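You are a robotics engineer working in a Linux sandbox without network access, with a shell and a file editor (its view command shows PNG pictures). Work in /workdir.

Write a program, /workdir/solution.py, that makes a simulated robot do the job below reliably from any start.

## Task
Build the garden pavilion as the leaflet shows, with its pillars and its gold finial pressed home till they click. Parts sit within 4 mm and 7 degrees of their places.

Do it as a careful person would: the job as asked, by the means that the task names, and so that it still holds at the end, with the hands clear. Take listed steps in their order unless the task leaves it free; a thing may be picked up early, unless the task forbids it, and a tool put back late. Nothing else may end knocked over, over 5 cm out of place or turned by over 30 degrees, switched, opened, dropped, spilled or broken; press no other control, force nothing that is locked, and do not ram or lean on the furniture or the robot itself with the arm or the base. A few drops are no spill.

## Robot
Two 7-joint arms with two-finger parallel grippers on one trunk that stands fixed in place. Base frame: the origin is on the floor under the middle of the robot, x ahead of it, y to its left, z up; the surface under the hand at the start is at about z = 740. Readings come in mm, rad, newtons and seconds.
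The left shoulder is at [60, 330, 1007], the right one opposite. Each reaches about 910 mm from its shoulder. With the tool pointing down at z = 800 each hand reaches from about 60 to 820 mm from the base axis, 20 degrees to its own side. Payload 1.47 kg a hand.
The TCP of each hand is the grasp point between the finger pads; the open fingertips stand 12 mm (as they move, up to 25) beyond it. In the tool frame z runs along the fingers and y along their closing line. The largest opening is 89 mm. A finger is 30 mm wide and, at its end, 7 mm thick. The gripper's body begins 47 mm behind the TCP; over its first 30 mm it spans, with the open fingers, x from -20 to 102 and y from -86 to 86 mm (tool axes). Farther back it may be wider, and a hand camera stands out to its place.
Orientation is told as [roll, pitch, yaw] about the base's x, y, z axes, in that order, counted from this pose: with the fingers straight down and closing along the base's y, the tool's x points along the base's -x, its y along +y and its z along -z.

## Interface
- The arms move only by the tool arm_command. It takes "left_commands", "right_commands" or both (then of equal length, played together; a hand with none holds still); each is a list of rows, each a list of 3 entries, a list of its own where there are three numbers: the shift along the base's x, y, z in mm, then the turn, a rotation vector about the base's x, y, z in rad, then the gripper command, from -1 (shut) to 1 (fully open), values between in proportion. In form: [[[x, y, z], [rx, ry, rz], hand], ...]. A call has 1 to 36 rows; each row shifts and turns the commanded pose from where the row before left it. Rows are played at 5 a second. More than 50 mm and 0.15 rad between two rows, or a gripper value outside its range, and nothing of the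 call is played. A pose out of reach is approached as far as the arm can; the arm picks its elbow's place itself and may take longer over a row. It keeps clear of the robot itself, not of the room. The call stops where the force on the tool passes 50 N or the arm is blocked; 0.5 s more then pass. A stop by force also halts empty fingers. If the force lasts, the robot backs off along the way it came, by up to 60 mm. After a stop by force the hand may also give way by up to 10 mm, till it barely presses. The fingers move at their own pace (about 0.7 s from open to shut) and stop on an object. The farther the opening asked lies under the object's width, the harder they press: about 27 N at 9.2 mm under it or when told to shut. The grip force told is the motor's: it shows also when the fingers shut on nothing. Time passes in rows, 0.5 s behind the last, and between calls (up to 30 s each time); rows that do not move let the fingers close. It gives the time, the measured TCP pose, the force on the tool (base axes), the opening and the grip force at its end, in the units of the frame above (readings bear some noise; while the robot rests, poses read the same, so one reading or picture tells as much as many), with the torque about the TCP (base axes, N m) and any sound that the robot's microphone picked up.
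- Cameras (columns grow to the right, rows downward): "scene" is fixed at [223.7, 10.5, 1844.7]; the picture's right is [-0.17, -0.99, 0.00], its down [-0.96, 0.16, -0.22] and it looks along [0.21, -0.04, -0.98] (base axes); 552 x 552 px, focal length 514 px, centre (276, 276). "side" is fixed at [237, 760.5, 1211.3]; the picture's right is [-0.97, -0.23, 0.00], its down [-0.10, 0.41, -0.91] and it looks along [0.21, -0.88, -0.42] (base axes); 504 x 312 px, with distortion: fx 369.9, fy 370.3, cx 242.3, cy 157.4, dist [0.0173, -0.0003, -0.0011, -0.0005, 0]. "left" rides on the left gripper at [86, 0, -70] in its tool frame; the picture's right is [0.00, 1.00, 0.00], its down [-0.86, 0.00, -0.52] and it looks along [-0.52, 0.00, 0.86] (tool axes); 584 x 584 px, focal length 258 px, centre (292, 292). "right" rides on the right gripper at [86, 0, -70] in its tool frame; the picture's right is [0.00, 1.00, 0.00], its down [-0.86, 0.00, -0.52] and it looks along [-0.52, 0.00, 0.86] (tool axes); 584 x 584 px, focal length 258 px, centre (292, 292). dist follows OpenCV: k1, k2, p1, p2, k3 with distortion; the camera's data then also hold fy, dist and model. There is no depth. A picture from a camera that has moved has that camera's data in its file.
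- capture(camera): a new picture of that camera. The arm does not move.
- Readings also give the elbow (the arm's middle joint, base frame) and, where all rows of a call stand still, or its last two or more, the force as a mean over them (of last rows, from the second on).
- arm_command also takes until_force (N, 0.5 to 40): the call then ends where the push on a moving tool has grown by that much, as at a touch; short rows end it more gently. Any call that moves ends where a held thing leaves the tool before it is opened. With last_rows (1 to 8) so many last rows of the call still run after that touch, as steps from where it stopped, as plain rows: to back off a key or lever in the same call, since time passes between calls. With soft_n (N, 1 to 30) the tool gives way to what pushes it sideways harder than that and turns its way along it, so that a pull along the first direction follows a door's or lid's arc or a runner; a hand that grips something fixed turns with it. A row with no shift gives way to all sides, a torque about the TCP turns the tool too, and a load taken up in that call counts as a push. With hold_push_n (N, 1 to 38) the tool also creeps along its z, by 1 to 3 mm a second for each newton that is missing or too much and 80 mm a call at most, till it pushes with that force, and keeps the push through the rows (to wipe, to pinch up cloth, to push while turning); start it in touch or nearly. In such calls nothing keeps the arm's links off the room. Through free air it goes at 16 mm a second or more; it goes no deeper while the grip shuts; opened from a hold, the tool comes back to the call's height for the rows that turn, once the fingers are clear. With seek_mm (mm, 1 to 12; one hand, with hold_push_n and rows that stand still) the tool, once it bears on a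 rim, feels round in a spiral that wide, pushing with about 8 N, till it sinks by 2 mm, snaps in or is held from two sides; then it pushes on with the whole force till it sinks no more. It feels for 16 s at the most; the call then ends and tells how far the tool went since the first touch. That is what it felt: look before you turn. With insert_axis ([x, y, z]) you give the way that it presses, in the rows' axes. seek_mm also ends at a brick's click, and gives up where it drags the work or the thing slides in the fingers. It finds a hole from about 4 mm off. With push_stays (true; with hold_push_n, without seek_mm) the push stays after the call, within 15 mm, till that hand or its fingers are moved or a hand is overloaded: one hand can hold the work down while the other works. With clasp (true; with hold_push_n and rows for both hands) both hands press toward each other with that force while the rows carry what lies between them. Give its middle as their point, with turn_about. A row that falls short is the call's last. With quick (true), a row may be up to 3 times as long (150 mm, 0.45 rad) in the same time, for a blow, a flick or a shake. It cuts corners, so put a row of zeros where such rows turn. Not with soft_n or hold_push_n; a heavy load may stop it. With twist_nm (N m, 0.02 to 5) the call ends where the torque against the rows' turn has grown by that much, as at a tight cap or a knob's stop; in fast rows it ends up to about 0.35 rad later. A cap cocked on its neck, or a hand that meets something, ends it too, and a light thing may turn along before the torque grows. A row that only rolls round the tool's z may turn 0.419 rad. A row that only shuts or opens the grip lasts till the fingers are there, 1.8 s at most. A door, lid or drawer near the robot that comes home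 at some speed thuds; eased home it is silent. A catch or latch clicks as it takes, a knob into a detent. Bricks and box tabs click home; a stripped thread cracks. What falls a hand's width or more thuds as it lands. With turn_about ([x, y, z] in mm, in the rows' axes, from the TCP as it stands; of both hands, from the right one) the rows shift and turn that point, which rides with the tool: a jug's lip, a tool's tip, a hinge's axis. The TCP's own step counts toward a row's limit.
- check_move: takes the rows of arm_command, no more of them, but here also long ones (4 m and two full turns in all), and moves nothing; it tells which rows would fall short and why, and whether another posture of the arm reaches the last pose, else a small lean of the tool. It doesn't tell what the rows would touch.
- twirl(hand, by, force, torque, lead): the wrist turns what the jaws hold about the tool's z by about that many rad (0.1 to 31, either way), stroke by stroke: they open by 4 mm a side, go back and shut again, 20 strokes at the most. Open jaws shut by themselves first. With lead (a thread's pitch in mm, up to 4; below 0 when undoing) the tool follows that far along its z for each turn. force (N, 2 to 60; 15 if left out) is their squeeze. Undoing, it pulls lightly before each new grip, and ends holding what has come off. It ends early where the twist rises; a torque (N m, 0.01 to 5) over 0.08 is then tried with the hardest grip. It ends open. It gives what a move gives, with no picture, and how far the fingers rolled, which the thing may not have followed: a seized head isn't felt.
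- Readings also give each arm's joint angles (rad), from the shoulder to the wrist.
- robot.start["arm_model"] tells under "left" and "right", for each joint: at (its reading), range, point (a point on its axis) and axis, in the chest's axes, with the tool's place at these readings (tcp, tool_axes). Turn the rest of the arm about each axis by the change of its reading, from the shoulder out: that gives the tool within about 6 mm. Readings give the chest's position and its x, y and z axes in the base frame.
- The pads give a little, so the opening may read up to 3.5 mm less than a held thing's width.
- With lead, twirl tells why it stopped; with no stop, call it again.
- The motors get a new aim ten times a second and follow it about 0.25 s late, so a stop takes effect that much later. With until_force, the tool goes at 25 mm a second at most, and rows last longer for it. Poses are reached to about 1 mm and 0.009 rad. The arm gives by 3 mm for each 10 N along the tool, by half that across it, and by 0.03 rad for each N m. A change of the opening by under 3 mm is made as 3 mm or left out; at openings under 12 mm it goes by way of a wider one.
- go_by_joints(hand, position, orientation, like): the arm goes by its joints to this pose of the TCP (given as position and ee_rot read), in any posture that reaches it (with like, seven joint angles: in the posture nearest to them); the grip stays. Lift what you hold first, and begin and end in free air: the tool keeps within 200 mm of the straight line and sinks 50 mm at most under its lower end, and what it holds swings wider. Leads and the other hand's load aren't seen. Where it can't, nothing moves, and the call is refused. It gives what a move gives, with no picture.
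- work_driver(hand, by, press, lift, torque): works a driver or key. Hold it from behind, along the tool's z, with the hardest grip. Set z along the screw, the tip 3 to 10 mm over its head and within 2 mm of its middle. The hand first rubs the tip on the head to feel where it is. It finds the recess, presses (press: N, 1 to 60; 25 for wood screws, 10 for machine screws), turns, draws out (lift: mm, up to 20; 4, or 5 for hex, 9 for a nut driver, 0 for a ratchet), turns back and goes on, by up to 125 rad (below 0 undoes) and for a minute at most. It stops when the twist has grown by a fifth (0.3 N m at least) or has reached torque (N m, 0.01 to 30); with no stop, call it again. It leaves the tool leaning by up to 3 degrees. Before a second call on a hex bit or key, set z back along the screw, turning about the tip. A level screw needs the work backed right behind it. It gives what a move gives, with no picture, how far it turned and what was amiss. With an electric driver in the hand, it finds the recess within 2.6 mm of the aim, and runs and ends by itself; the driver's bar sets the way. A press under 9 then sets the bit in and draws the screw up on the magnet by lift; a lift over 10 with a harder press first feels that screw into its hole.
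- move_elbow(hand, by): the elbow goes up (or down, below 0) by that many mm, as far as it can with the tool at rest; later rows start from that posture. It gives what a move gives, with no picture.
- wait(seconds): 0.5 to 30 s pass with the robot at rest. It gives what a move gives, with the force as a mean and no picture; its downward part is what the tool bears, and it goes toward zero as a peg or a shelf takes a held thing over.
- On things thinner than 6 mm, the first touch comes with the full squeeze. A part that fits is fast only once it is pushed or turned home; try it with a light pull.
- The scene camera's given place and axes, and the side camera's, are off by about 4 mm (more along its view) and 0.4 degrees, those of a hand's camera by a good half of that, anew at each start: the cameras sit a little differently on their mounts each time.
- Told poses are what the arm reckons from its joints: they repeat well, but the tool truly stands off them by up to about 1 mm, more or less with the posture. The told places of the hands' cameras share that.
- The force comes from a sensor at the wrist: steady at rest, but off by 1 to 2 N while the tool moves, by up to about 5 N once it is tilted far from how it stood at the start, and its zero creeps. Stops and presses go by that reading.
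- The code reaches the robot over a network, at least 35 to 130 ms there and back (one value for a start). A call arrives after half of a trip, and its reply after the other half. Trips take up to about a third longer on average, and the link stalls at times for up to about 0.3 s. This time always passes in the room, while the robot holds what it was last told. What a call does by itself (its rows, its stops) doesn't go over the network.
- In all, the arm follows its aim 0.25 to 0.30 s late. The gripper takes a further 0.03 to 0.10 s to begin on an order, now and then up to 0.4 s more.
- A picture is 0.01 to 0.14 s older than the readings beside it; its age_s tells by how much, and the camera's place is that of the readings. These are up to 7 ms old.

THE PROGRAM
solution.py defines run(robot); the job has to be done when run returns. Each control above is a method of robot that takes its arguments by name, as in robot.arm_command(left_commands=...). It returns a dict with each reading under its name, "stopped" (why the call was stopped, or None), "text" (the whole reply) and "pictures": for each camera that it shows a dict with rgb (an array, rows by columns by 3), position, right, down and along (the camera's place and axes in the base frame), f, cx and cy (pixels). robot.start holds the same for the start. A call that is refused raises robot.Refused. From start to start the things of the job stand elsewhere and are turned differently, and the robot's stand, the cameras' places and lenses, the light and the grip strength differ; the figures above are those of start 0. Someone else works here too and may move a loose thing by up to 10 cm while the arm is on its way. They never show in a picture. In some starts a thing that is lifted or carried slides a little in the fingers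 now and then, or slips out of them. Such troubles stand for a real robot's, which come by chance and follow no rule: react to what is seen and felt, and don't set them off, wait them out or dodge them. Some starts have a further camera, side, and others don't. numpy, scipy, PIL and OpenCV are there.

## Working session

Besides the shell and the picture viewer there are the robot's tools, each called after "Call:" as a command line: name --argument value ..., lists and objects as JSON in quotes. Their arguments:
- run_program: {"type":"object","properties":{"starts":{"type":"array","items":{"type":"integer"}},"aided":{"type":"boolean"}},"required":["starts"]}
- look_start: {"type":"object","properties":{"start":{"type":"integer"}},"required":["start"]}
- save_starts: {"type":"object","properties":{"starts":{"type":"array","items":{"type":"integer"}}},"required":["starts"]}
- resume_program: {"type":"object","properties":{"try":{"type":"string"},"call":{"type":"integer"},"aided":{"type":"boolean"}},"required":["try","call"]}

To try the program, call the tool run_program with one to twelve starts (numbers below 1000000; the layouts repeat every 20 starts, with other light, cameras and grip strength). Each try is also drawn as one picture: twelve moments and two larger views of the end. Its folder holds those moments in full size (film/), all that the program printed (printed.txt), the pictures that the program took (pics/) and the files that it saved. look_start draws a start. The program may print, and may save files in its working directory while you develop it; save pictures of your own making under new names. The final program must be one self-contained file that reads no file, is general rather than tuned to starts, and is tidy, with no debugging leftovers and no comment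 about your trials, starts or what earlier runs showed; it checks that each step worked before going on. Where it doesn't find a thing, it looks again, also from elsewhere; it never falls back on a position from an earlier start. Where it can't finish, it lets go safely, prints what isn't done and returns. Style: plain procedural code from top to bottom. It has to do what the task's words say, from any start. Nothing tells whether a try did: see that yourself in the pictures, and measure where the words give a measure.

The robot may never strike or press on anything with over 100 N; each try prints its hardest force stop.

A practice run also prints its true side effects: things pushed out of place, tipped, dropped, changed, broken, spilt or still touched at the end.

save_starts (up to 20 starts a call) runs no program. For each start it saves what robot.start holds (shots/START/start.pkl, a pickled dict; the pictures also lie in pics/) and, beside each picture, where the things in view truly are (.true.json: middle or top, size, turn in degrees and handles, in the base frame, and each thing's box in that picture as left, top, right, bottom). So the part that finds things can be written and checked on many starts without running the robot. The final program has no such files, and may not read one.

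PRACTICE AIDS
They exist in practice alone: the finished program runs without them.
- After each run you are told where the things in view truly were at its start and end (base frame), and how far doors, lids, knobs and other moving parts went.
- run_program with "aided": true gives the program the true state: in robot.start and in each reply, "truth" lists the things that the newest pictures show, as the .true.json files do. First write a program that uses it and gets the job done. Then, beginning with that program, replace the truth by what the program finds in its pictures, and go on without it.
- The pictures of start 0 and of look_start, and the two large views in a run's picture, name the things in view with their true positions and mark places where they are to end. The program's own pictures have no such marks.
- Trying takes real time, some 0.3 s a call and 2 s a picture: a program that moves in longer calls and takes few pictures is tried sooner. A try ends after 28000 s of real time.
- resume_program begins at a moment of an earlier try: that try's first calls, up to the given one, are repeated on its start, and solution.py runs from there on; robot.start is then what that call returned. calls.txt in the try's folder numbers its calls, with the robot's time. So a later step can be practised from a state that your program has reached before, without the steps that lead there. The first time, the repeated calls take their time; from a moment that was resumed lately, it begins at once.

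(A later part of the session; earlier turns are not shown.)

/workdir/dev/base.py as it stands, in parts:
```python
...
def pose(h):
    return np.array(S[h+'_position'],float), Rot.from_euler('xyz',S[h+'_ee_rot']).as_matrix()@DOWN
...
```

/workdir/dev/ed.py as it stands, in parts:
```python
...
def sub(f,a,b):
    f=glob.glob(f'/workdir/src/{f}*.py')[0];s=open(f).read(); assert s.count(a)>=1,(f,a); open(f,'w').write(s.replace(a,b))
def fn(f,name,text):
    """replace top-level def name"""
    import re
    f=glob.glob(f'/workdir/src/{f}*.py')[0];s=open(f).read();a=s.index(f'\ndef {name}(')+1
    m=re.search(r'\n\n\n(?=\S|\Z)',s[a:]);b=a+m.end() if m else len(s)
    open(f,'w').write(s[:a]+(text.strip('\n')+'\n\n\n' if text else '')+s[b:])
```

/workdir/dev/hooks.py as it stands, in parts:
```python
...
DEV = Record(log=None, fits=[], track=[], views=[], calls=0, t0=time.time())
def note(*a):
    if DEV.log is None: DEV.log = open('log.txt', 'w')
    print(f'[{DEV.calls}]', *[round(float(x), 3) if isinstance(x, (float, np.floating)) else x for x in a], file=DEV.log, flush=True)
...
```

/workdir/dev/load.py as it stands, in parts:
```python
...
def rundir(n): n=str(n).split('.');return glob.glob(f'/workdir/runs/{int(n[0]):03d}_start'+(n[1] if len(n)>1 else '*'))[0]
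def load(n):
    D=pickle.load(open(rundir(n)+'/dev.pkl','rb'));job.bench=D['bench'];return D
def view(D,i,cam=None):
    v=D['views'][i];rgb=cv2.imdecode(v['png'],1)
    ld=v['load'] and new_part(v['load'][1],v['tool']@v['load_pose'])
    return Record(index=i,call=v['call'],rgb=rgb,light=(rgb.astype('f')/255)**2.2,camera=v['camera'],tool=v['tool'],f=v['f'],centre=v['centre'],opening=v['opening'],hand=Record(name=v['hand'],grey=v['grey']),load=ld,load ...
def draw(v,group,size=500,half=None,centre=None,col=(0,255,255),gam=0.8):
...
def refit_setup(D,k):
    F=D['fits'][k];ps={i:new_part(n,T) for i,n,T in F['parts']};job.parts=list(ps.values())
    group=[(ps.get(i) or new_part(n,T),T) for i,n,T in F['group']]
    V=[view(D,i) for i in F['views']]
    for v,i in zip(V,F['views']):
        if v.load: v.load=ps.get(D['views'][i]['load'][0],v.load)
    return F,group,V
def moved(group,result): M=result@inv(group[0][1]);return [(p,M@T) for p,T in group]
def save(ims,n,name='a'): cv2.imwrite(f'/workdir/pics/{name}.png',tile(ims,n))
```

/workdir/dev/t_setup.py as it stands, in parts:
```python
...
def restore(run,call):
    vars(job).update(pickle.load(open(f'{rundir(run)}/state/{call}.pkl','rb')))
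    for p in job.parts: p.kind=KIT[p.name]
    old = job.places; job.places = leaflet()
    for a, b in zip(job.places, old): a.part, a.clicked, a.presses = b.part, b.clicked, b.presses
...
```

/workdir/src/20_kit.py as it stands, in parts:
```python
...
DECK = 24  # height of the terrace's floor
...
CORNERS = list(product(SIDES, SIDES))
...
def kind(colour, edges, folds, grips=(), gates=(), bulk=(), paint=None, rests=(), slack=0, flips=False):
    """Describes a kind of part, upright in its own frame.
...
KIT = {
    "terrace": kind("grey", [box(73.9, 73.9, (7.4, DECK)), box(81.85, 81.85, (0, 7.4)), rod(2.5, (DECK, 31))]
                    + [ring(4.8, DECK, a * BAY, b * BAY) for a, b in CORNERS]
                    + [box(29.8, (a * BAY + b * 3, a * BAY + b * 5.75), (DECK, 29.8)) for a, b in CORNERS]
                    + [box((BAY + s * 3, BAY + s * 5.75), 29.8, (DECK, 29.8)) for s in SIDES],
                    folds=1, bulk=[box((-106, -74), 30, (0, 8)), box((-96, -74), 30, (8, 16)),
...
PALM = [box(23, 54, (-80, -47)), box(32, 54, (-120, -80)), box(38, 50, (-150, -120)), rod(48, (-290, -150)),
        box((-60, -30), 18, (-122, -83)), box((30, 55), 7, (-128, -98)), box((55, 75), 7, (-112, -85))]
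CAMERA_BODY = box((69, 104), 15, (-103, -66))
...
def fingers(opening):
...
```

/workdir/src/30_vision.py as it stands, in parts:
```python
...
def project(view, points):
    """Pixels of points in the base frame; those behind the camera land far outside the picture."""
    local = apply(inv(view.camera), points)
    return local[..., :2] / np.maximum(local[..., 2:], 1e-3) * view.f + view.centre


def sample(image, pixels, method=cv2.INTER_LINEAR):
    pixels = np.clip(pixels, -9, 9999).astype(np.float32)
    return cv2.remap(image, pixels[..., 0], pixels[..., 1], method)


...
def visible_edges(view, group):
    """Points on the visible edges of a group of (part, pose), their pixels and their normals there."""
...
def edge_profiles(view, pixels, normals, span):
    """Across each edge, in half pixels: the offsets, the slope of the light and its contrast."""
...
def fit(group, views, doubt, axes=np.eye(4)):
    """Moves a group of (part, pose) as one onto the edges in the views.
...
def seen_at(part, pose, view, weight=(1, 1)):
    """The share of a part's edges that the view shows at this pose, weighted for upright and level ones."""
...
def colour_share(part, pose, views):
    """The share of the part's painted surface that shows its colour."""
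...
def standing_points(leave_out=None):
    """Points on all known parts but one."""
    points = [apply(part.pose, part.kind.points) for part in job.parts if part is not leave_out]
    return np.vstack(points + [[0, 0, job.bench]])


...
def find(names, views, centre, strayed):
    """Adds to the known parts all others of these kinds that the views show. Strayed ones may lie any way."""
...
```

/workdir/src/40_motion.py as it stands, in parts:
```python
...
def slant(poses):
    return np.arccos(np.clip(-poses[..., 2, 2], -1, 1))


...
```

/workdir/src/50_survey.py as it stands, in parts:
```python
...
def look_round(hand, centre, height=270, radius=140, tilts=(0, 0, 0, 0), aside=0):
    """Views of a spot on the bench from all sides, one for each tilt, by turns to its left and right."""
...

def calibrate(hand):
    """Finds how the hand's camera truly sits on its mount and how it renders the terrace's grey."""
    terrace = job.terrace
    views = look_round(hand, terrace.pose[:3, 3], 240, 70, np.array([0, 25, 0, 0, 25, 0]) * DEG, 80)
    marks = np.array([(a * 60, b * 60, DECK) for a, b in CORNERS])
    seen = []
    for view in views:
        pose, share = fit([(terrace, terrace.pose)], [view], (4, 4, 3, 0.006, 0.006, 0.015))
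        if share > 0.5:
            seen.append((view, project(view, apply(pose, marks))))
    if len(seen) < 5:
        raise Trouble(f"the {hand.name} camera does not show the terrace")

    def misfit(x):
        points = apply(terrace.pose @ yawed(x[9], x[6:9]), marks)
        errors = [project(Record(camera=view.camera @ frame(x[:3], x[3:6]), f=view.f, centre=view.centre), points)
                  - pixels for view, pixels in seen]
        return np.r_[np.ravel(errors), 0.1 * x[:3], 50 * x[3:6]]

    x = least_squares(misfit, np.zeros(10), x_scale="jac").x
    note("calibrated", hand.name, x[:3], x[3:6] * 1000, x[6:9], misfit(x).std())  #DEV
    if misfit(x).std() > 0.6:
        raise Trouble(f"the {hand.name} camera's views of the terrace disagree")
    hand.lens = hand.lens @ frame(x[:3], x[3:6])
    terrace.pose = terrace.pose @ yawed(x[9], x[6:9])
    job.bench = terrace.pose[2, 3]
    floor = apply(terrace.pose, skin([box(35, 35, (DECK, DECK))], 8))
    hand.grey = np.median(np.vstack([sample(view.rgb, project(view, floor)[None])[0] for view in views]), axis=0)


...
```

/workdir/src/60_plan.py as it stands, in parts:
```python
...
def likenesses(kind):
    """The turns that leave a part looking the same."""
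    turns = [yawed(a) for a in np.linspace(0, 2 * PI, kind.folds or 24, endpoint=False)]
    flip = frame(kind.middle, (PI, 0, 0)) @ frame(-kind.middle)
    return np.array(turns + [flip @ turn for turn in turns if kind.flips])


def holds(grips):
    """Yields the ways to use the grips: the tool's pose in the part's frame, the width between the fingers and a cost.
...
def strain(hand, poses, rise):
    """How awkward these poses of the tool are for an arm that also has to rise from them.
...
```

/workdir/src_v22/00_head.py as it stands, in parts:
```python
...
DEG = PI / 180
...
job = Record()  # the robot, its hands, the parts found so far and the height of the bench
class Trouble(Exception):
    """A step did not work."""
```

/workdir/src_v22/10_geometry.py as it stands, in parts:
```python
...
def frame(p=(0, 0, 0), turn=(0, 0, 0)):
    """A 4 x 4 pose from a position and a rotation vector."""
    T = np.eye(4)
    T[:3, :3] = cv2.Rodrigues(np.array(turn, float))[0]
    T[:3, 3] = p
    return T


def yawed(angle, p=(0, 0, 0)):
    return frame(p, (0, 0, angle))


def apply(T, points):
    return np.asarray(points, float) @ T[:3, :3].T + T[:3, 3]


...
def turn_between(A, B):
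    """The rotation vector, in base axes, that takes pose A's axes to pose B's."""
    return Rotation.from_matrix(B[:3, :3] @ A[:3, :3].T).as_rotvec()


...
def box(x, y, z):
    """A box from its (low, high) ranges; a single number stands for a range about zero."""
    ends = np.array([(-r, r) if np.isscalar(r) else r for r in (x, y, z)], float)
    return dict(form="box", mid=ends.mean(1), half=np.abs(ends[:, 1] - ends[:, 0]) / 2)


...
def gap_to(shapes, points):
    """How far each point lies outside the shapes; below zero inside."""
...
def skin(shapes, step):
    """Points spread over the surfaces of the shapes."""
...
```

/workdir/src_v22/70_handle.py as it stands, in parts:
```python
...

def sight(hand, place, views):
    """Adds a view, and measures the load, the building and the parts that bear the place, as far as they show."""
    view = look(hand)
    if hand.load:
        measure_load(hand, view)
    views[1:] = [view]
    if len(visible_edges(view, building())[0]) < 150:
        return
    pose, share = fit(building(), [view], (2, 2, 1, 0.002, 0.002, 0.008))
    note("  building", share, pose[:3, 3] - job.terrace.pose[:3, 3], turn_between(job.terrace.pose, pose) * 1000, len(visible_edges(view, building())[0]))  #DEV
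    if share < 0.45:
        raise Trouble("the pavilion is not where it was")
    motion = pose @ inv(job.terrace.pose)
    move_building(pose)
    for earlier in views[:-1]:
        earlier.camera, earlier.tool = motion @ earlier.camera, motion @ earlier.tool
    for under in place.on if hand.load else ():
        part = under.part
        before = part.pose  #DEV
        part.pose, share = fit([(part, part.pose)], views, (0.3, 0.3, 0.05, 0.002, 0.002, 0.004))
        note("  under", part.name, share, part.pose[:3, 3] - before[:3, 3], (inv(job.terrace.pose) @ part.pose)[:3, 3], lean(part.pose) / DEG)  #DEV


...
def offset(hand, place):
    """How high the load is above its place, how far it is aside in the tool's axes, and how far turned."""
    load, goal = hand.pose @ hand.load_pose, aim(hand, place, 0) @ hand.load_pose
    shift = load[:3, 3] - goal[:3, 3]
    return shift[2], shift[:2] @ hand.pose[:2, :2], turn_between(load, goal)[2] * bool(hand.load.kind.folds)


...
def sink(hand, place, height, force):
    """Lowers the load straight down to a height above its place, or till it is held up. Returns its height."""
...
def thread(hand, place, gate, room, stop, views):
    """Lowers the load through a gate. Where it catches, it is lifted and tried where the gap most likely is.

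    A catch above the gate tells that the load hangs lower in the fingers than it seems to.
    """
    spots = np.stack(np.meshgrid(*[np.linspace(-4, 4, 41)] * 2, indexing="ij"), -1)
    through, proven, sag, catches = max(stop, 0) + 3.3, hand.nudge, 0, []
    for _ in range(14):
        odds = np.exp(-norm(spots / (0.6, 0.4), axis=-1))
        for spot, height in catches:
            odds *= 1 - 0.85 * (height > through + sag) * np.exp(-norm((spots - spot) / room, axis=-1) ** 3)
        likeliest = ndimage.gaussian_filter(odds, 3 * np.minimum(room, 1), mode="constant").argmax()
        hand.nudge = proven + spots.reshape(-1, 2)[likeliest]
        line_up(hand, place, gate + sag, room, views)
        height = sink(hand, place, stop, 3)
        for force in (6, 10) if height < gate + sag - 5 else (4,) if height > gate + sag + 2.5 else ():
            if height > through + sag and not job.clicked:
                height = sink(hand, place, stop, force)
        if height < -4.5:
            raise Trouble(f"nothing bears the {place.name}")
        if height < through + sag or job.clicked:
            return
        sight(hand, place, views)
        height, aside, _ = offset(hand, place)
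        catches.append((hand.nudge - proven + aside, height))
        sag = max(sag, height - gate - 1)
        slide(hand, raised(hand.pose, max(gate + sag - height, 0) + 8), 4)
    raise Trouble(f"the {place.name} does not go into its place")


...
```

View /workdir/pics/a.png

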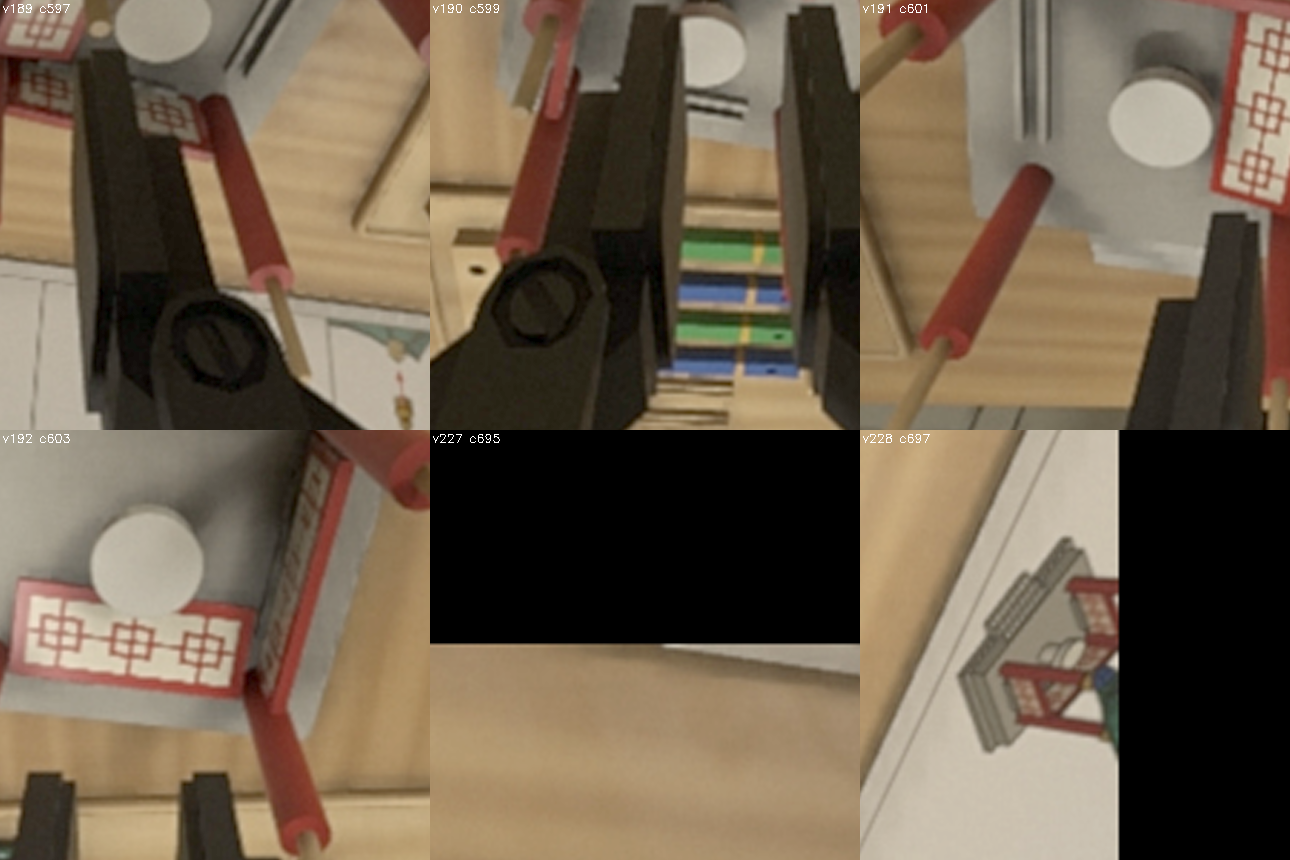

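```bash
cd /workdir && cat > dev/t_why.py <<'E'
# why no grip: t_why RUN.START:STATE:CALL:name
from dev.t_setup import *
for a in sys.argv[1:]:
    run,st,c,name=a.split(':');D=load(run);restore(run,st);c=int(c)
    V=[view(D,i) for i,v in enumerate(D['views']) if v['call']<=c and v['call']>c-9][-4:]
    name=[n for n in KIT if n.startswith(name)][0]
    n=len(job.parts);find([name],V,np.mean([v.camera[:3,3] for v in V],0),True);part=max(job.parts[n:],key=lambda p:p.share)
    B=inv(job.terrace.pose);print((B@part.pose)[:3])
    obs=standing_points(part);res=[]
    for hold,w,cost in holds(part.kind.grips):
        for T in part.pose@likenesses(part.kind):
            P=T@hold
            if slant(P)<63*DEG:
                loc=apply(inv(P),obs);m=(loc[:,2]<40)&(abs(loc[:,:2]).max(1)<120);sh=fingers(w+3)+PALM+[CAMERA_BODY]
                g=gap_to(sh,loc[m]);k=g.argmin()
                res.append((round(g[k],2),w,round(cost,1),round(slant(P)/DEG),[round(float(strain(h,P,100)),1) for h in job.hands],apply(B,obs[m][k]).round(),loc[m][k].round()))
    for r in sorted(res,key=lambda r:-r[0])[:6]: print(*r)
E
python3 -m dev.t_why 24.4:587:603:rail
```

```text
[0] found railing 0.813 [515.34 -80.07 773.74] 103 NOTE
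[[ -1.     0.     0.01   0.01]
 [  0.01   0.22   0.98 -51.86]
 [  0.     0.98  -0.22  34.04]]
-2.17 34 3.4 15 [inf, inf] [16. -7. 52.] [12. 23. -5.]
-2.17 34 3.4 15 [inf, inf] [16. -7. 52.] [12. 23. -5.]
-2.37 34 3.4 15 [3.8, 3.7] [16. -7. 52.] [-12. -23.  -5.]
-2.37 34 3.4 15 [3.8, 3.7] [16. -7. 52.] [-12. -23.  -5.]
-2.42 83 10.8 40 [4.1, inf] [-48. -57.  29.] [  1. -48.   8.]
-2.42 83 10.8 47 [4.9, inf] [-48. -57.  29.] [  2. -48.   7.]
```

```bash
cd /workdir && cat dev/ed.py dev/t_false.py && cat > /tmp/e.py <<'E'
from dev.ed import *
fn('50','calibrate','''def adjust_lens(hand, views, doubt):
    """Corrects the camera's mount and the terrace's pose so that the views agree. Returns what is left, in pixels."""
    def misfit(x):
        points = apply(terrace.pose @ yawed(x[9], x[6:9]), marks)
        errors = [project(Record(camera=view.camera @ frame(x[:3], x[3:6]), f=view.f, centre=view.centre), points)
                  - pixels for view, pixels in seen]
        return np.r_[np.ravel(errors), 0.1 * x[:3], 50 * x[3:6]]

    terrace, marks = job.terrace, np.array([(a * 60, b * 60, DECK) for a, b in CORNERS])
    fits = [(view, *fit([(terrace, terrace.pose)], [view], doubt)) for view in views]
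    least = max(0.5, *(share - 0.15 for _, _, share in fits))
    seen = [(view, project(view, apply(pose, marks))) for view, pose, share in fits if share > least]
    x = least_squares(misfit, np.zeros(10), x_scale="jac").x
    note("calibrated", hand.name, x[:3], x[3:6] * 1000, x[6:9], np.array([f[2] for f in fits]), misfit(x).std())  #DEV
    left = misfit(x).std() if len(seen) > 4 else np.inf
    hand.lens, terrace.pose = hand.lens @ frame(x[:3], x[3:6]), terrace.pose @ yawed(x[9], x[6:9])
    for view in views:
        view.camera = view.camera @ frame(x[:3], x[3:6])
    return left


def calibrate(hand):
    """Finds how the hand's camera truly sits on its mount and how it renders the terrace's grey."""
    views = look_round(hand, job.terrace.pose[:3, 3], 240, 70, np.array([0, 25, 0, 0, 25, 0]) * DEG, 80)
    adjust_lens(hand, views, (4, 4, 5, 0.006, 0.006, 0.015))
    if adjust_lens(hand, views, (2, 2, 2, 0.004, 0.004, 0.008)) > 0.6:
        raise Trouble(f"the {hand.name} camera's views of the terrace disagree")
    job.bench = job.terrace.pose[2, 3]
    floor = apply(job.terrace.pose, skin([box(35, 35, (DECK, DECK))], 8))
    hand.grey = np.median(np.vstack([sample(view.rgb, project(view, floor)[None])[0] for view in views]), axis=0)
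''')
sub('70','through, proven, sag, catches = max(stop, 0) + 3.3, hand.nudge, 0, []','through, proven, sag, catches, touches = max(stop, 0) + 3.3, hand.nudge, 0, [], []')
sub('70','        height = sink(hand, place, stop, 3)\n','        first_touch = height = sink(hand, place, stop, 3)\n')
sub('70','''        sight(hand, place, views)
        height, aside, _ = offset(hand, place)
        catches.append((hand.nudge - proven + aside, height))
        sag = max(sag, height - gate - 1)
''','''        sunk = first_touch - height
        sight(hand, place, views)
        height, aside, _ = offset(hand, place)
        catches.append((hand.nudge - proven + aside, height))
        touches += [height, height + sunk]
        sag = max(sorted(touches)[-2] - gate - 1, 0)
''')
E
grep -q "def adjust_lens" src/50_survey.py || python3 -c "exec(open('/tmp/e.py').read())"; grep -c "def adjust_lens" src/50_survey.py; grep -n "touches" src/70_handle.py
cat > dev/t_cal.py <<'E'
# t_cal RUN.START ... : replay the first calibration of each hand
from dev.load import *
for run in sys.argv[1:]:
    D=load(run);old=[l.strip() for l in open(rundir(run)+'/log.txt') if 'calibrated' in l]
    ks=[k for k,F in enumerate(D['fits']) if F['group'][0][1]=='terrace' and F['doubt'][2]==3][:12]
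    for j in (0,1):
        K=ks[6*j:6*j+6];F,g,_=refit_setup(D,K[0]);job.terrace=g[0][0];V=[view(D,D['fits'][k]['views'][0]) for k in K]
        h=Record(name=V[0].hand.name,lens=np.eye(4));DEV.log=open('/dev/null','w')
        a=adjust_lens(h,V,(4,4,5,.006,.006,.015));b=adjust_lens(h,V,(2,2,2,.004,.004,.008))
        print(run,h.lens[:3,3],turn_between(np.eye(4),h.lens)*1000,round(a,2),round(b,2),'| old',old[j].split(h.name)[1])
E
python3 -m dev.t_cal 24.4 24.7 24.3 24.8 | tr -s ' '
```

```text
import glob
def sub(f,a,b):
    f=glob.glob(f'/workdir/src/{f}*.py')[0];s=open(f).read(); assert s.count(a)>=1,(f,a); open(f,'w').write(s.replace(a,b))
def fn(f,name,text):
    """replace top-level def name"""
    import re
    f=glob.glob(f'/workdir/src/{f}*.py')[0];s=open(f).read();a=s.index(f'\ndef {name}(')+1
    m=re.search(r'\n\n\n(?=\S|\Z)',s[a:]);b=a+m.end() if m else len(s)
    open(f,'w').write(s[:a]+(text.strip('\n')+'\n\n\n' if text else '')+s[b:])
from dev.load import *
import re
R=[]
for run in sys.argv[1:]:
  for d in sorted(glob.glob(f'runs/{int(run):03d}_start*')):
    n=run+'.'+d.split('start')[1];D=load(n)
    for m in re.finditer(r'\[(\d+)\] found ([a-z ]+) ([0-9.]+) \[([^]]*)\] (\d+)',open(d+'/log.txt').read()):
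        c=int(m[1]);pos=np.array(m[4].split(),float)
        k=[k for k,F in enumerate(D['fits']) if F['call']==c and norm(F['result'][:3,3]-pos)<.02][0]
        F,g,V=refit_setup(D,k);g=moved(g,F['result']);p,T=g[0]
        P=apply(T,p.kind.points);low=P[:,2].min()-job.bench
        R.append((n,c,m[2],F['share'],colour_share(p,T,V),sorted(len(visible_edges(v,g)[0]) for v in V),int(m[5]),round(low),pos.round()))
pickle.dump(R,open('/tmp/finds.pkl','wb'))
1
163:    through, proven, sag, catches, touches = max(stop, 0) + 3.3, hand.nudge, 0, [], []
183:        touches += [height, height + sunk]
184:        sag = max(sorted(touches)[-2] - gate - 1, 0)
24.4 [3.35 0.65 7.89] [ 0.93 -0.47 -0.81] 0.21 0.17 | old [3.3 0.64 7.78] [ 0.73 -0.31 -0.72] [-1.65 -2. -0.29] 0.208
24.4 [-0.07 0.53 9.82] [-2.7 2.21 -0.25] 0.21 0.16 | old [1. 1.02 9. ] [-2.28 -2.7 -2.82] [-1.02 -2.21 0.34] 0.827
24.7 [ 1.35 0.04 -1.2 ] [-0.41 1.81 -0.71] 0.24 0.23 | old [ 1.35 0.1 -1.18] [-0.11 1.78 -0.72] [-1.78 1.51 0.14] 0.236
24.7 [-0.81 -0.07 1.27] [ 0.03 -6.21 -0.36] 0.11 0.09 | old [-0.89 -0.19 1.38] [-0.38 -5.71 -0.58] [-2.45 0.13 0.37] 0.125
24.3 [ 0.17 -0.17 -1.37] [ 2.98 0.27 -0.73] 0.2 0.2 | old [ 0.17 -0.28 -1.38] [ 2.53 0.3 -0.74] [-0.79 -0.19 -0.82] 0.201
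24.3 [-0.21 0.45 -5.55] [-2.05 -3.16 -4.63] 0.25 0.24 | old [-0.31 0.54 -5.48] [-1.58 -2.81 -4.42] [-1.38 -1.26 1.27] 0.251
24.8 [-0.08 1.68 -4.2 ] [-2.26 -2.7 -1.62] 0.2 0.19 | old [-0.18 1.79 -4.13] [-1.73 -2.36 -1.47] [-1.08 0.12 0.22] 0.201
24.8 [ 1.89 -0.96 -2.65] [-0.49 -0.21 -1.89] 0.19 0.18 | old [ 1.84 -0.91 -2.62] [-0.25 -0.02 -1.8 ] [-0.41 0.62 0.05] 0.19
```

```bash
cd /workdir && W=110 ./lg 24.7 303 770 | grep -E "found|gone|check|pick look|TROUBLE" | sed 's/ NOTE//; s/railing//' | tr '\n' '|'
```

```text
[303] TROUBLE the  slipped out of the fingers|[311] check  0.35 0.283 [-0.55 2.1 -1.81] 1.109|[311] check  0.246 0.112 [0.62 2.3 -0.56] 0.026|[328] found  0.608 [417.64 -58.15 797.33] 14|[349] gone  0.37|[392] found  0.863 [608.48 -489.1 816.] 90|[392] found  0.621 [577.11 -476.48 832.68] 64|[392] found  0.618 [448.57 -114.69 841.74] 81|[405] pick look  0.239 0.0 [604.61 -488.14 816.9] [-3.87 0.97 0.91] 90.008|[405] TROUBLE the  is no longer where it was|[415] check  0.576 0.262 [0.22 0.76 -0.61] 0.875|[415] check  0.483 0.139 [-0.3 -2.21 -1.03] 0.472|[425] found  0.675 [893.9 -583.92 770.11] 141|[425] found  0.649 [486.22 -186.2 822.71] 81|[551] pick look  0.288 0.991 [871.58 -583.4 743.33] [-0.97 -0.48 -0.08] 38.779|[554] pick look  0.17 0.922 [871.57 -582.65 743.41] [-0. 0.74 0.08] 38.939|[554] TROUBLE the  is no longer where it was|[568] check  0.49 0.286 [-0.01 0.78 -0.07] 0.071|[568] check  0.455 0.177 [-0.06 -2.17 -0.95] 0.395|[603] found  0.642 [762.53 -576.42 743.7] 89|[603] found  0.721 [711.12 -559.35 768.32] 68|[603] found  0.744 [721.23 -575.85 788.24] 142|[618] pick look  0.082 0.539 [711.8 -559.63 768.31] [0.67 -0.28 -0.01] 67.804|[618] TROUBLE the  is no longer where it was|[632] check  0.555 0.253 [0.26 0.57 0.1] 0.825|[632] check  0.46 0.221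 [-0.1 -1.26 -0.56] 0.524|[642] gone  0.148|[655] found  0.723 [507.35 241.35 746.07] 0|[675] found  0.912 [487.91 -117. 796.54] 51|[675] found  0.635 [445.17 -55.53 856.11] 17|[675] found  0.689 [750.05 8.95 766.25] 110|[675] found  0.725 [522.56 254.3 792.83] 90|[687] pick look  0.866 1.0 [487.72 -116.73 796.6] [-0.19 0.27 0.05] 51.089|[691] pick look  0.941 0.982 [487.91 -116.74 796.14] [0.2 -0.01 -0.45] 51.032|[717] found  0.859 [618.61 -93.46 739.94] 0|[742] pick look  0.369 0.02 [518.57 252.24 792.85] [-4. -2.06 0.01] 90.405|[742] TROUBLE the  is no longer where it was|[752] check  0.411 0.17 [0.02 0.62 -2.26] 0.03|[752] check  0.481 0.186 [-0.06 -2.5 -0.61] 0.058|[764] found  0.739 [507.4 241.57 745.94] 0|
```

```bash
cd /workdir && cat > dev/t_cand.py <<'E'
# t_cand RUN.START:CALL:x ... : the views of the find at that call whose x is nearest
from dev.load import *
ims=[];Ds={}
for a in sys.argv[1:]:
    run,c,x=a.split(':');D=Ds[run]=Ds.get(run) or load(run)
    k=min((k for k,F in enumerate(D['fits']) if F['call']==int(c)),key=lambda k:abs(D['fits'][k]['result'][0,3]-float(x)))
    F,g,V=refit_setup(D,k);g=moved(g,F['result'])
    ims+=[draw(v,g,250,60) for v in V]
save(ims,4)
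E
python3 -m dev.t_cand 24.7:392:608.48 24.7:675:487.91 24.7:655:507.35 24.7:603:711.12; W=110 ./lg 24.7 303 392 | grep search | tr '\n' '|'
```

```text
[311] search railing [472.44 -111.35 878.79]|[319] search railing [478.93 228.97 740.4]|[328] search railing [478.93 -351.03 740.4]|[340] search railing [478.93 -61.03 740.4]|[349] search railing [478.93 478.97 740.4]|[361] search railing [478.93 -541.03 740.4]|[371] search railing [358.93 228.97 740.4]|[382] search railing [358.93 -351.03 740.4]|
```

View /workdir/pics/a.png

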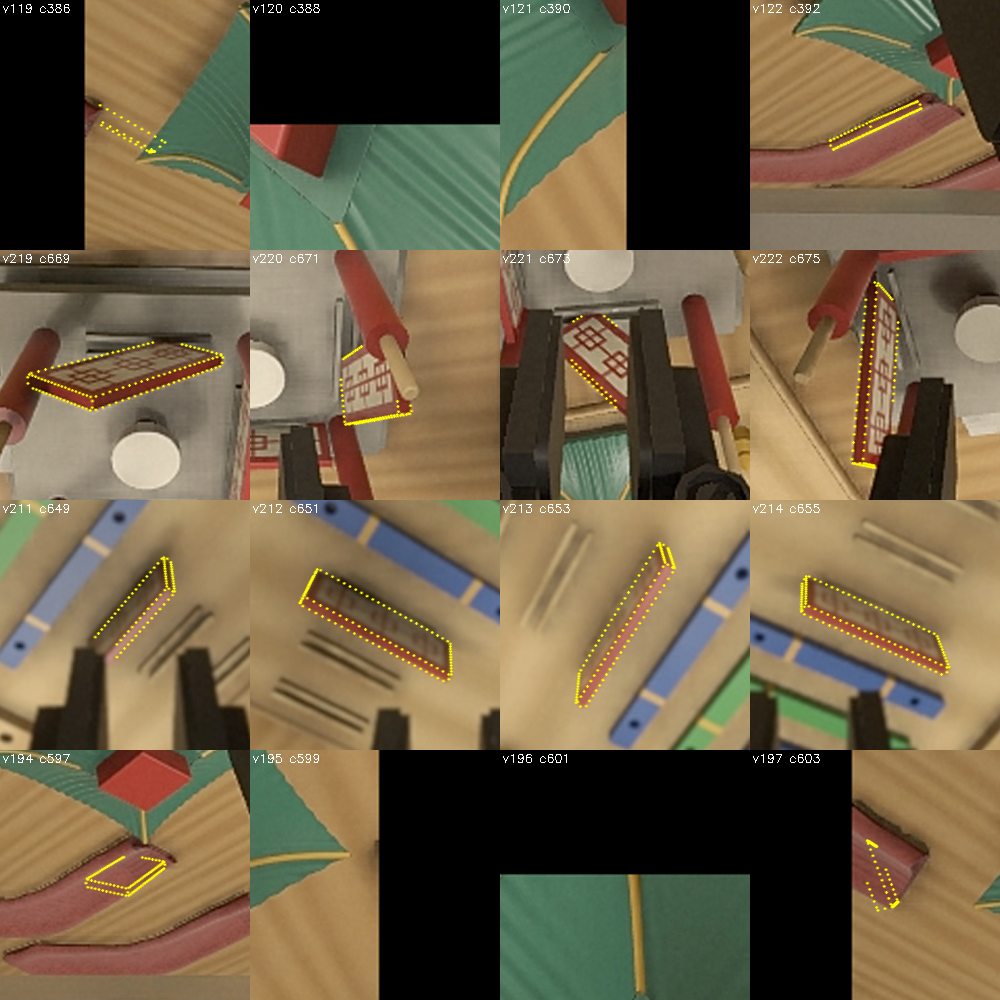

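```bash
cd /workdir && cat > dev/t_false.py <<'E'
from dev.load import *
import re
R=[]
def stand_out(p,T,V):
    num=[]
    for v in V:
        _,px,n=visible_edges(v,[(p,T)])
        if len(px)>5:
            o,s,c=edge_profiles(v,px,n,5); c=np.sqrt(np.minimum(c,.2))
            num.append(np.c_[c[:,abs(o)<.6].max(1),c[:,abs(o)<.6].mean(1),c[:,abs(o)>2].mean(1)])
    m=np.vstack(num).mean(0);return m[0],m[1]-m[2]
for run in sys.argv[1:]:
  for d in sorted(glob.glob(f'runs/{int(run):03d}_start*')):
    n=run+'.'+d.split('start')[1];D=load(n);log=open(d+'/log.txt').read()
    looks=[(int(m[1]),m[2],float(m[3])+float(m[4]),np.array(m[5].split(),float)) for m in re.finditer(r'\[(\d+)\] pick look ([a-z ]+) ([0-9.]+) ([0-9.]+) \[([^]]*)\]',log)]
    for m in re.finditer(r'\[(\d+)\] found ([a-z ]+) ([0-9.]+) \[([^]]*)\] (\d+) NOTE',log):
        c=int(m[1]);pos=np.array(m[4].split(),float)
        k=[k for k,F in enumerate(D['fits']) if F['call']==c and norm(F['result'][:3,3]-pos)<.02][0]
        F,g,V=refit_setup(D,k);g=moved(g,F['result']);p,T=g[0]
        P=apply(T,p.kind.points);low=P[:,2].min()-job.bench
        ok=any(l[0]>c and l[1]==m[2] and l[2]>1.35 and norm(l[3]-pos)<8 for l in looks)
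        good=sum(len(visible_edges(v,g)[0])>30 and seen_at(p,T,v)+colour_share(p,T,[v])>1.1 for v in V)
        R.append((n,c,m[2],ok,F['share'],colour_share(p,T,V),*stand_out(p,T,V),sum(len(visible_edges(v,g)[0])>30 for v in V),good,int(m[5]),round(low),pos.round()))
pickle.dump(R,open('/tmp/finds.pkl','wb'))
E
timeout 550 python3 -m dev.t_false 20 21 22 24; python3 - <<'E'
import pickle,numpy as np
R=pickle.load(open('/tmp/finds.pkl','rb'))
f=lambda r:f"{r[0]}:{r[1]} {r[2][:4]} sh{r[4]:.2f} col{r[5]:.2f} c{r[6]:.2f} so{r[7]:.3f} w{r[8]}/{r[9]} lean{r[10]} low{r[11]} {r[12].astype(int).tolist()}"
T=[r for r in R if r[3]];print(len(T),'true; percentiles',np.percentile([r[4:10] for r in T],[0,3,10,50],axis=0).round(2).tolist())
for r in sorted(T,key=lambda r:r[7])[:6]+[r for r in T if r[9]<3]: print('T',f(r))
for r in sorted(R,key=lambda r:-r[7]):
    if not r[3]: print('?',f(r))
E
```

```text
127 true; percentiles [[0.63, 0.5, 0.29, 0.04, 2.0, 2.0], [0.71, 0.52, 0.31, 0.08, 3.0, 3.0], [0.77, 0.6, 0.34, 0.11, 4.0, 3.0], [0.89, 0.89, 0.39, 0.16, 4.0, 4.0]]
T 24.1:352 rail sh0.77 col0.95 c0.29 so0.044 w4/4 lean98 low8 [621, 52, 755]
T 24.9:335 rail sh0.68 col0.81 c0.36 so0.068 w4/4 lean90 low0 [566, 63, 748]
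T 20.26:445 rail sh0.81 col0.95 c0.32 so0.072 w4/4 lean99 low0 [499, 133, 759]
T 22.10:594 rail sh0.71 col0.98 c0.38 so0.076 w4/4 lean87 low11 [408, 259, 752]
T 24.8:362 rail sh0.63 col0.57 c0.32 so0.087 w4/3 lean0 low0 [564, 85, 740]
T 24.7:655 rail sh0.72 col0.51 c0.30 so0.095 w4/3 lean0 low6 [507, 241, 746]
T 20.27:472 pill sh0.96 col0.87 c0.43 so0.246 w2/2 lean3 low1 [505, 517, 752]
? 20.21:904 blue sh0.98 col0.90 c0.43 so0.198 w4/4 lean1 low6 [519, 113, 746]
? 20.26:1925 larg sh0.89 col0.92 c0.41 so0.190 w4/4 lean11 low-1 [574, -157, 749]
? 20.21:1230 gree sh0.82 col0.87 c0.41 so0.190 w4/4 lean89 low6 [448, 203, 754]
? 20.21:1190 gree sh0.84 col0.88 c0.40 so0.187 w4/4 lean89 low6 [509, 90, 753]
? 20.26:2030 blue sh0.93 col0.83 c0.37 so0.175 w3/3 lean89 low0 [414, -41, 764]
? 20.26:1346 smal sh0.92 col0.81 c0.40 so0.170 w4/4 lean0 low6 [403, -244, 747]
? 24.14:368 rail sh0.93 col0.99 c0.44 so0.165 w4/4 lean91 low-1 [347, 98, 743]
? 24.5:559 rail sh0.98 col0.99 c0.41 so0.159 w4/4 lean90 low1 [404, -58, 742]
? 24.14:285 rail sh0.93 col0.95 c0.42 so0.154 w4/4 lean77 low0 [464, 143, 743]
? 22.12:422 rail sh0.91 col0.80 c0.43 so0.152 w4/4 lean89 low12 [418, 238, 755]
? 20.23:811 pill sh0.64 col0.76 c0.33 so0.138 w2/1 lean2 low23 [494, -91, 774]
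? 22.12:538 rail sh0.88 col0.87 c0.43 so0.132 w4/4 lean90 low12 [418, 191, 755]
? 24.1:452 rail sh0.98 col0.99 c0.39 so0.132 w4/4 lean90 low-1 [402, 11, 742]
? 20.23:1001 pill sh0.64 col0.72 c0.33 so0.127 w2/1 lean4 low23 [493, -91, 775]
? 22.12:579 rail sh0.70 col0.80 c0.34 so0.127 w2/1 lean19 low99 [358, 4, 853]
? 22.13:592 rail sh0.72 col0.77 c0.37 so0.120 w2/2 lean129 low54 [448, -152, 823]
? 20.26:1346 larg sh0.92 col0.00 c0.43 so0.115 w0/0 lean10 low-16 [553, -153, 732]
? 24.7:425 rail sh0.65 col0.44 c0.37 so0.115 w2/1 lean81 low78 [486, -186, 823]
? 20.26:1901 gree sh0.61 col0.93 c0.31 so0.114 w4/4 lean15 low0 [380, -79, 756]
? 20.27:472 pill sh0.66 col0.05 c0.31 so0.114 w0/0 lean4 low5 [438, -21, 756]
? 24.5:515 rail sh0.70 col0.37 c0.36 so0.110 w2/1 lean37 low-16 [772, -166, 747]
? 20.26:1854 gree sh0.82 col0.92 c0.28 so0.101 w4/4 lean16 low1 [384, -80, 757]
? 20.26:1901 blue sh0.65 col0.84 c0.29 so0.101 w3/3 lean90 low10 [454, -39, 773]
? 20.21:703 capi sh0.77 col0.00 c0.37 so0.098 w0/0 lean131 low86 [506, -20, 843]
? 24.4:853 rail sh0.90 col0.92 c0.36 so0.095 w4/4 lean76 low24 [518, -50, 766]
? 22.11:685 rail sh0.69 col0.52 c0.32 so0.095 w2/2 lean5 low25 [431, -17, 766]
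? 22.11:833 rail sh0.82 col0.91 c0.36 so0.095 w4/4 lean111 low1 [501, 392, 753]
? 20.21:309 rail sh0.72 col0.67 c0.35 so0.094 w2/1 lean74 low-2 [537, 252, 769]
? 24.7:675 rail sh0.64 col0.58 c0.33 so0.093 w3/3 lean17 low113 [445, -56, 856]
? 24.4:666 rail sh0.81 col0.93 c0.36 so0.093 w4/4 lean103 low25 [516, -80, 774]
? 22.12:422 rail sh0.61 col0.42 c0.32 so0.093 w2/1 lean4 low21 [314, -60, 764]
? 24.4:634 rail sh0.82 col0.93 c0.36 so0.091 w4/4 lean103 low24 [516, -80, 774]
? 24.4:697 rail sh0.88 col0.91 c0.37 so0.091 w4/4 lean77 low24 [517, -47, 766]
? 24.4:790 rail sh0.87 col0.93 c0.36 so0.091 w4/4 lean104 low24 [512, -83, 774]
? 24.4:759 rail sh0.87 col0.93 c0.36 so0.091 w4/4 lean104 low24 [512, -83, 774]
? 24.5:515 rail sh0.89 col0.97 c0.38 so0.090 w4/4 lean90 low1 [559, -72, 761]
? 22.11:941 rail sh0.61 col0.47 c0.33 so0.089 w2/1 lean67 low90 [472, -10, 839]
? 20.26:1973 rail sh0.74 col0.78 c0.35 so0.089 w4/4 lean137 low23 [496, 6, 790]
? 24.4:728 rail sh0.90 col0.94 c0.36 so0.088 w4/4 lean104 low24 [512, -83, 774]
? 24.4:821 rail sh0.86 col0.94 c0.36 so0.088 w4/4 lean104 low24 [512, -84, 774]
? 20.26:1949 rail sh0.77 col0.77 c0.36 so0.088 w4/4 lean138 low23 [496, 6, 791]
? 20.26:1925 rail sh0.83 col0.78 c0.35 so0.086 w4/4 lean138 low23 [496, 6, 790]
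? 20.23:1177 rail sh0.63 col0.55 c0.36 so0.085 w2/1 lean100 low-6 [644, 124, 764]
? 24.7:425 rail sh0.68 col0.98 c0.31 so0.084 w2/2 lean141 low-1 [894, -584, 770]
? 22.11:685 rail sh0.63 col0.65 c0.30 so0.083 w4/2 lean25 low39 [498, 296, 778]
? 20.27:225 pill sh0.67 col0.37 c0.36 so0.081 w2/1 lean56 low41 [878, -313, 790]
? 20.27:371 pill sh0.62 col0.86 c0.29 so0.080 w2/2 lean118 low47 [627, -570, 843]
? 24.7:603 rail sh0.74 col0.96 c0.33 so0.079 w2/2 lean142 low9 [721, -576, 788]
? 20.26:975 blue sh0.60 col0.71 c0.29 so0.079 w2/1 lean137 low22 [521, 166, 777]
? 24.7:675 rail sh0.69 col0.59 c0.39 so0.078 w2/2 lean110 low-9 [750, 9, 766]
? 24.7:603 rail sh0.72 col0.98 c0.28 so0.078 w2/2 lean68 low2 [711, -559, 768]
? 24.7:603 rail sh0.64 col0.48 c0.29 so0.077 w2/2 lean89 low-1 [763, -576, 744]
? 22.12:735 capi sh0.66 col0.59 c0.33 so0.075 w2/2 lean88 low116 [316, -170, 867]
? 20.26:1901 rail sh0.77 col0.84 c0.34 so0.074 w4/4 lean135 low24 [496, 6, 790]
? 24.4:603 rail sh0.82 col0.93 c0.34 so0.073 w4/4 lean103 low24 [515, -80, 774]
? 24.14:416 rail sh0.65 col0.31 c0.34 so0.073 w2/1 lean96 low47 [646, 14, 813]
? 24.7:392 rail sh0.62 col0.41 c0.31 so0.073 w2/1 lean64 low88 [577, -476, 833]
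? 22.12:579 rail sh0.65 col0.82 c0.37 so0.073 w2/2 lean116 low56 [361, 1, 817]
? 24.7:328 rail sh0.61 col0.32 c0.31 so0.072 w2/1 lean14 low47 [418, -58, 797]
? 20.26:2053 fini sh0.67 col0.86 c0.27 so0.069 w2/2 lean145 low-3 [628, -225, 763]
? 20.26:1997 rail sh0.63 col0.84 c0.30 so0.068 w4/4 lean123 low26 [497, 3, 787]
? 24.5:559 rail sh0.70 col0.54 c0.36 so0.068 w3/2 lean87 low15 [471, 179, 783]
? 20.26:1346 fini sh0.92 col0.00 c0.28 so0.068 w0/0 lean49 low51 [494, 74, 798]
? 24.14:368 rail sh0.65 col0.34 c0.39 so0.062 w2/1 lean50 low44 [650, 80, 796]
? 20.21:359 rail sh0.77 col0.00 c0.41 so0.061 w1/0 lean42 low0 [539, 275, 744]
? 24.1:352 rail sh0.67 col0.71 c0.31 so0.059 w2/2 lean45 low21 [520, 297, 763]
? 24.7:675 rail sh0.73 col0.26 c0.29 so0.058 w2/0 lean90 low48 [523, 254, 793]
? 20.26:1949 rail sh0.74 col0.40 c0.31 so0.058 w0/0 lean125 low96 [810, -105, 862]
? 20.26:1973 rail sh0.74 col0.23 c0.31 so0.054 w0/0 lean9 low98 [822, -81, 840]
? 20.23:956 pill sh0.64 col0.57 c0.31 so0.051 w2/2 lean40 low32 [453, 269, 783]
? 20.23:766 pill sh0.63 col0.67 c0.35 so0.051 w2/2 lean127 low34 [450, 189, 847]
? 20.23:766 pill sh0.64 col0.74 c0.35 so0.050 w3/1 lean65 low44 [405, 280, 792]
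? 24.5:515 rail sh0.66 col0.50 c0.30 so0.050 w2/1 lean90 low44 [518, 208, 785]
? 20.21:500 capi sh0.70 col0.00 c0.38 so0.050 w0/0 lean9 low71 [452, -255, 813]
? 20.23:956 pill sh0.63 col0.30 c0.26 so0.047 w0/0 lean86 low73 [437, 227, 820]
? 22.11:714 rail sh0.71 col0.59 c0.33 so0.045 w2/2 lean91 low67 [483, 257, 811]
? 24.7:392 rail sh0.86 col0.62 c0.33 so0.043 w2/1 lean90 low54 [608, -489, 816]
? 20.23:894 pill sh0.60 col0.70 c0.33 so0.042 w2/2 lean53 low41 [449, 264, 791]
? 24.14:368 rail sh0.63 col0.23 c0.37 so0.042 w2/0 lean5 low-3 [676, 62, 738]
? 20.23:894 pill sh0.63 col0.67 c0.37 so0.041 w3/1 lean67 low46 [396, 278, 794]
? 24.7:392 rail sh0.62 col0.48 c0.35 so0.040 w2/2 lean81 low84 [449, -115, 842]
? 20.26:1925 rail sh0.64 col0.70 c0.23 so0.032 w0/0 lean19 low98 [801, -82, 839]
? 20.23:766 pill sh0.62 col0.19 c0.31 so0.031 w2/0 lean90 low84 [445, 314, 830]
? 20.23:956 pill sh0.61 col0.74 c0.34 so0.028 w2/2 lean118 low42 [452, 195, 838]
? 20.27:225 pill sh0.62 col0.42 c0.31 so0.025 w2/0 lean90 low33 [453, -410, 779]
? 20.27:472 pill sh0.60 col0.20 c0.27 so0.023 w2/0 lean85 low58 [484, -123, 804]
? 20.23:874 pill sh0.65 col0.01 c0.28 so0.013 w1/0 lean167 low-15 [395, -5, 840]
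```

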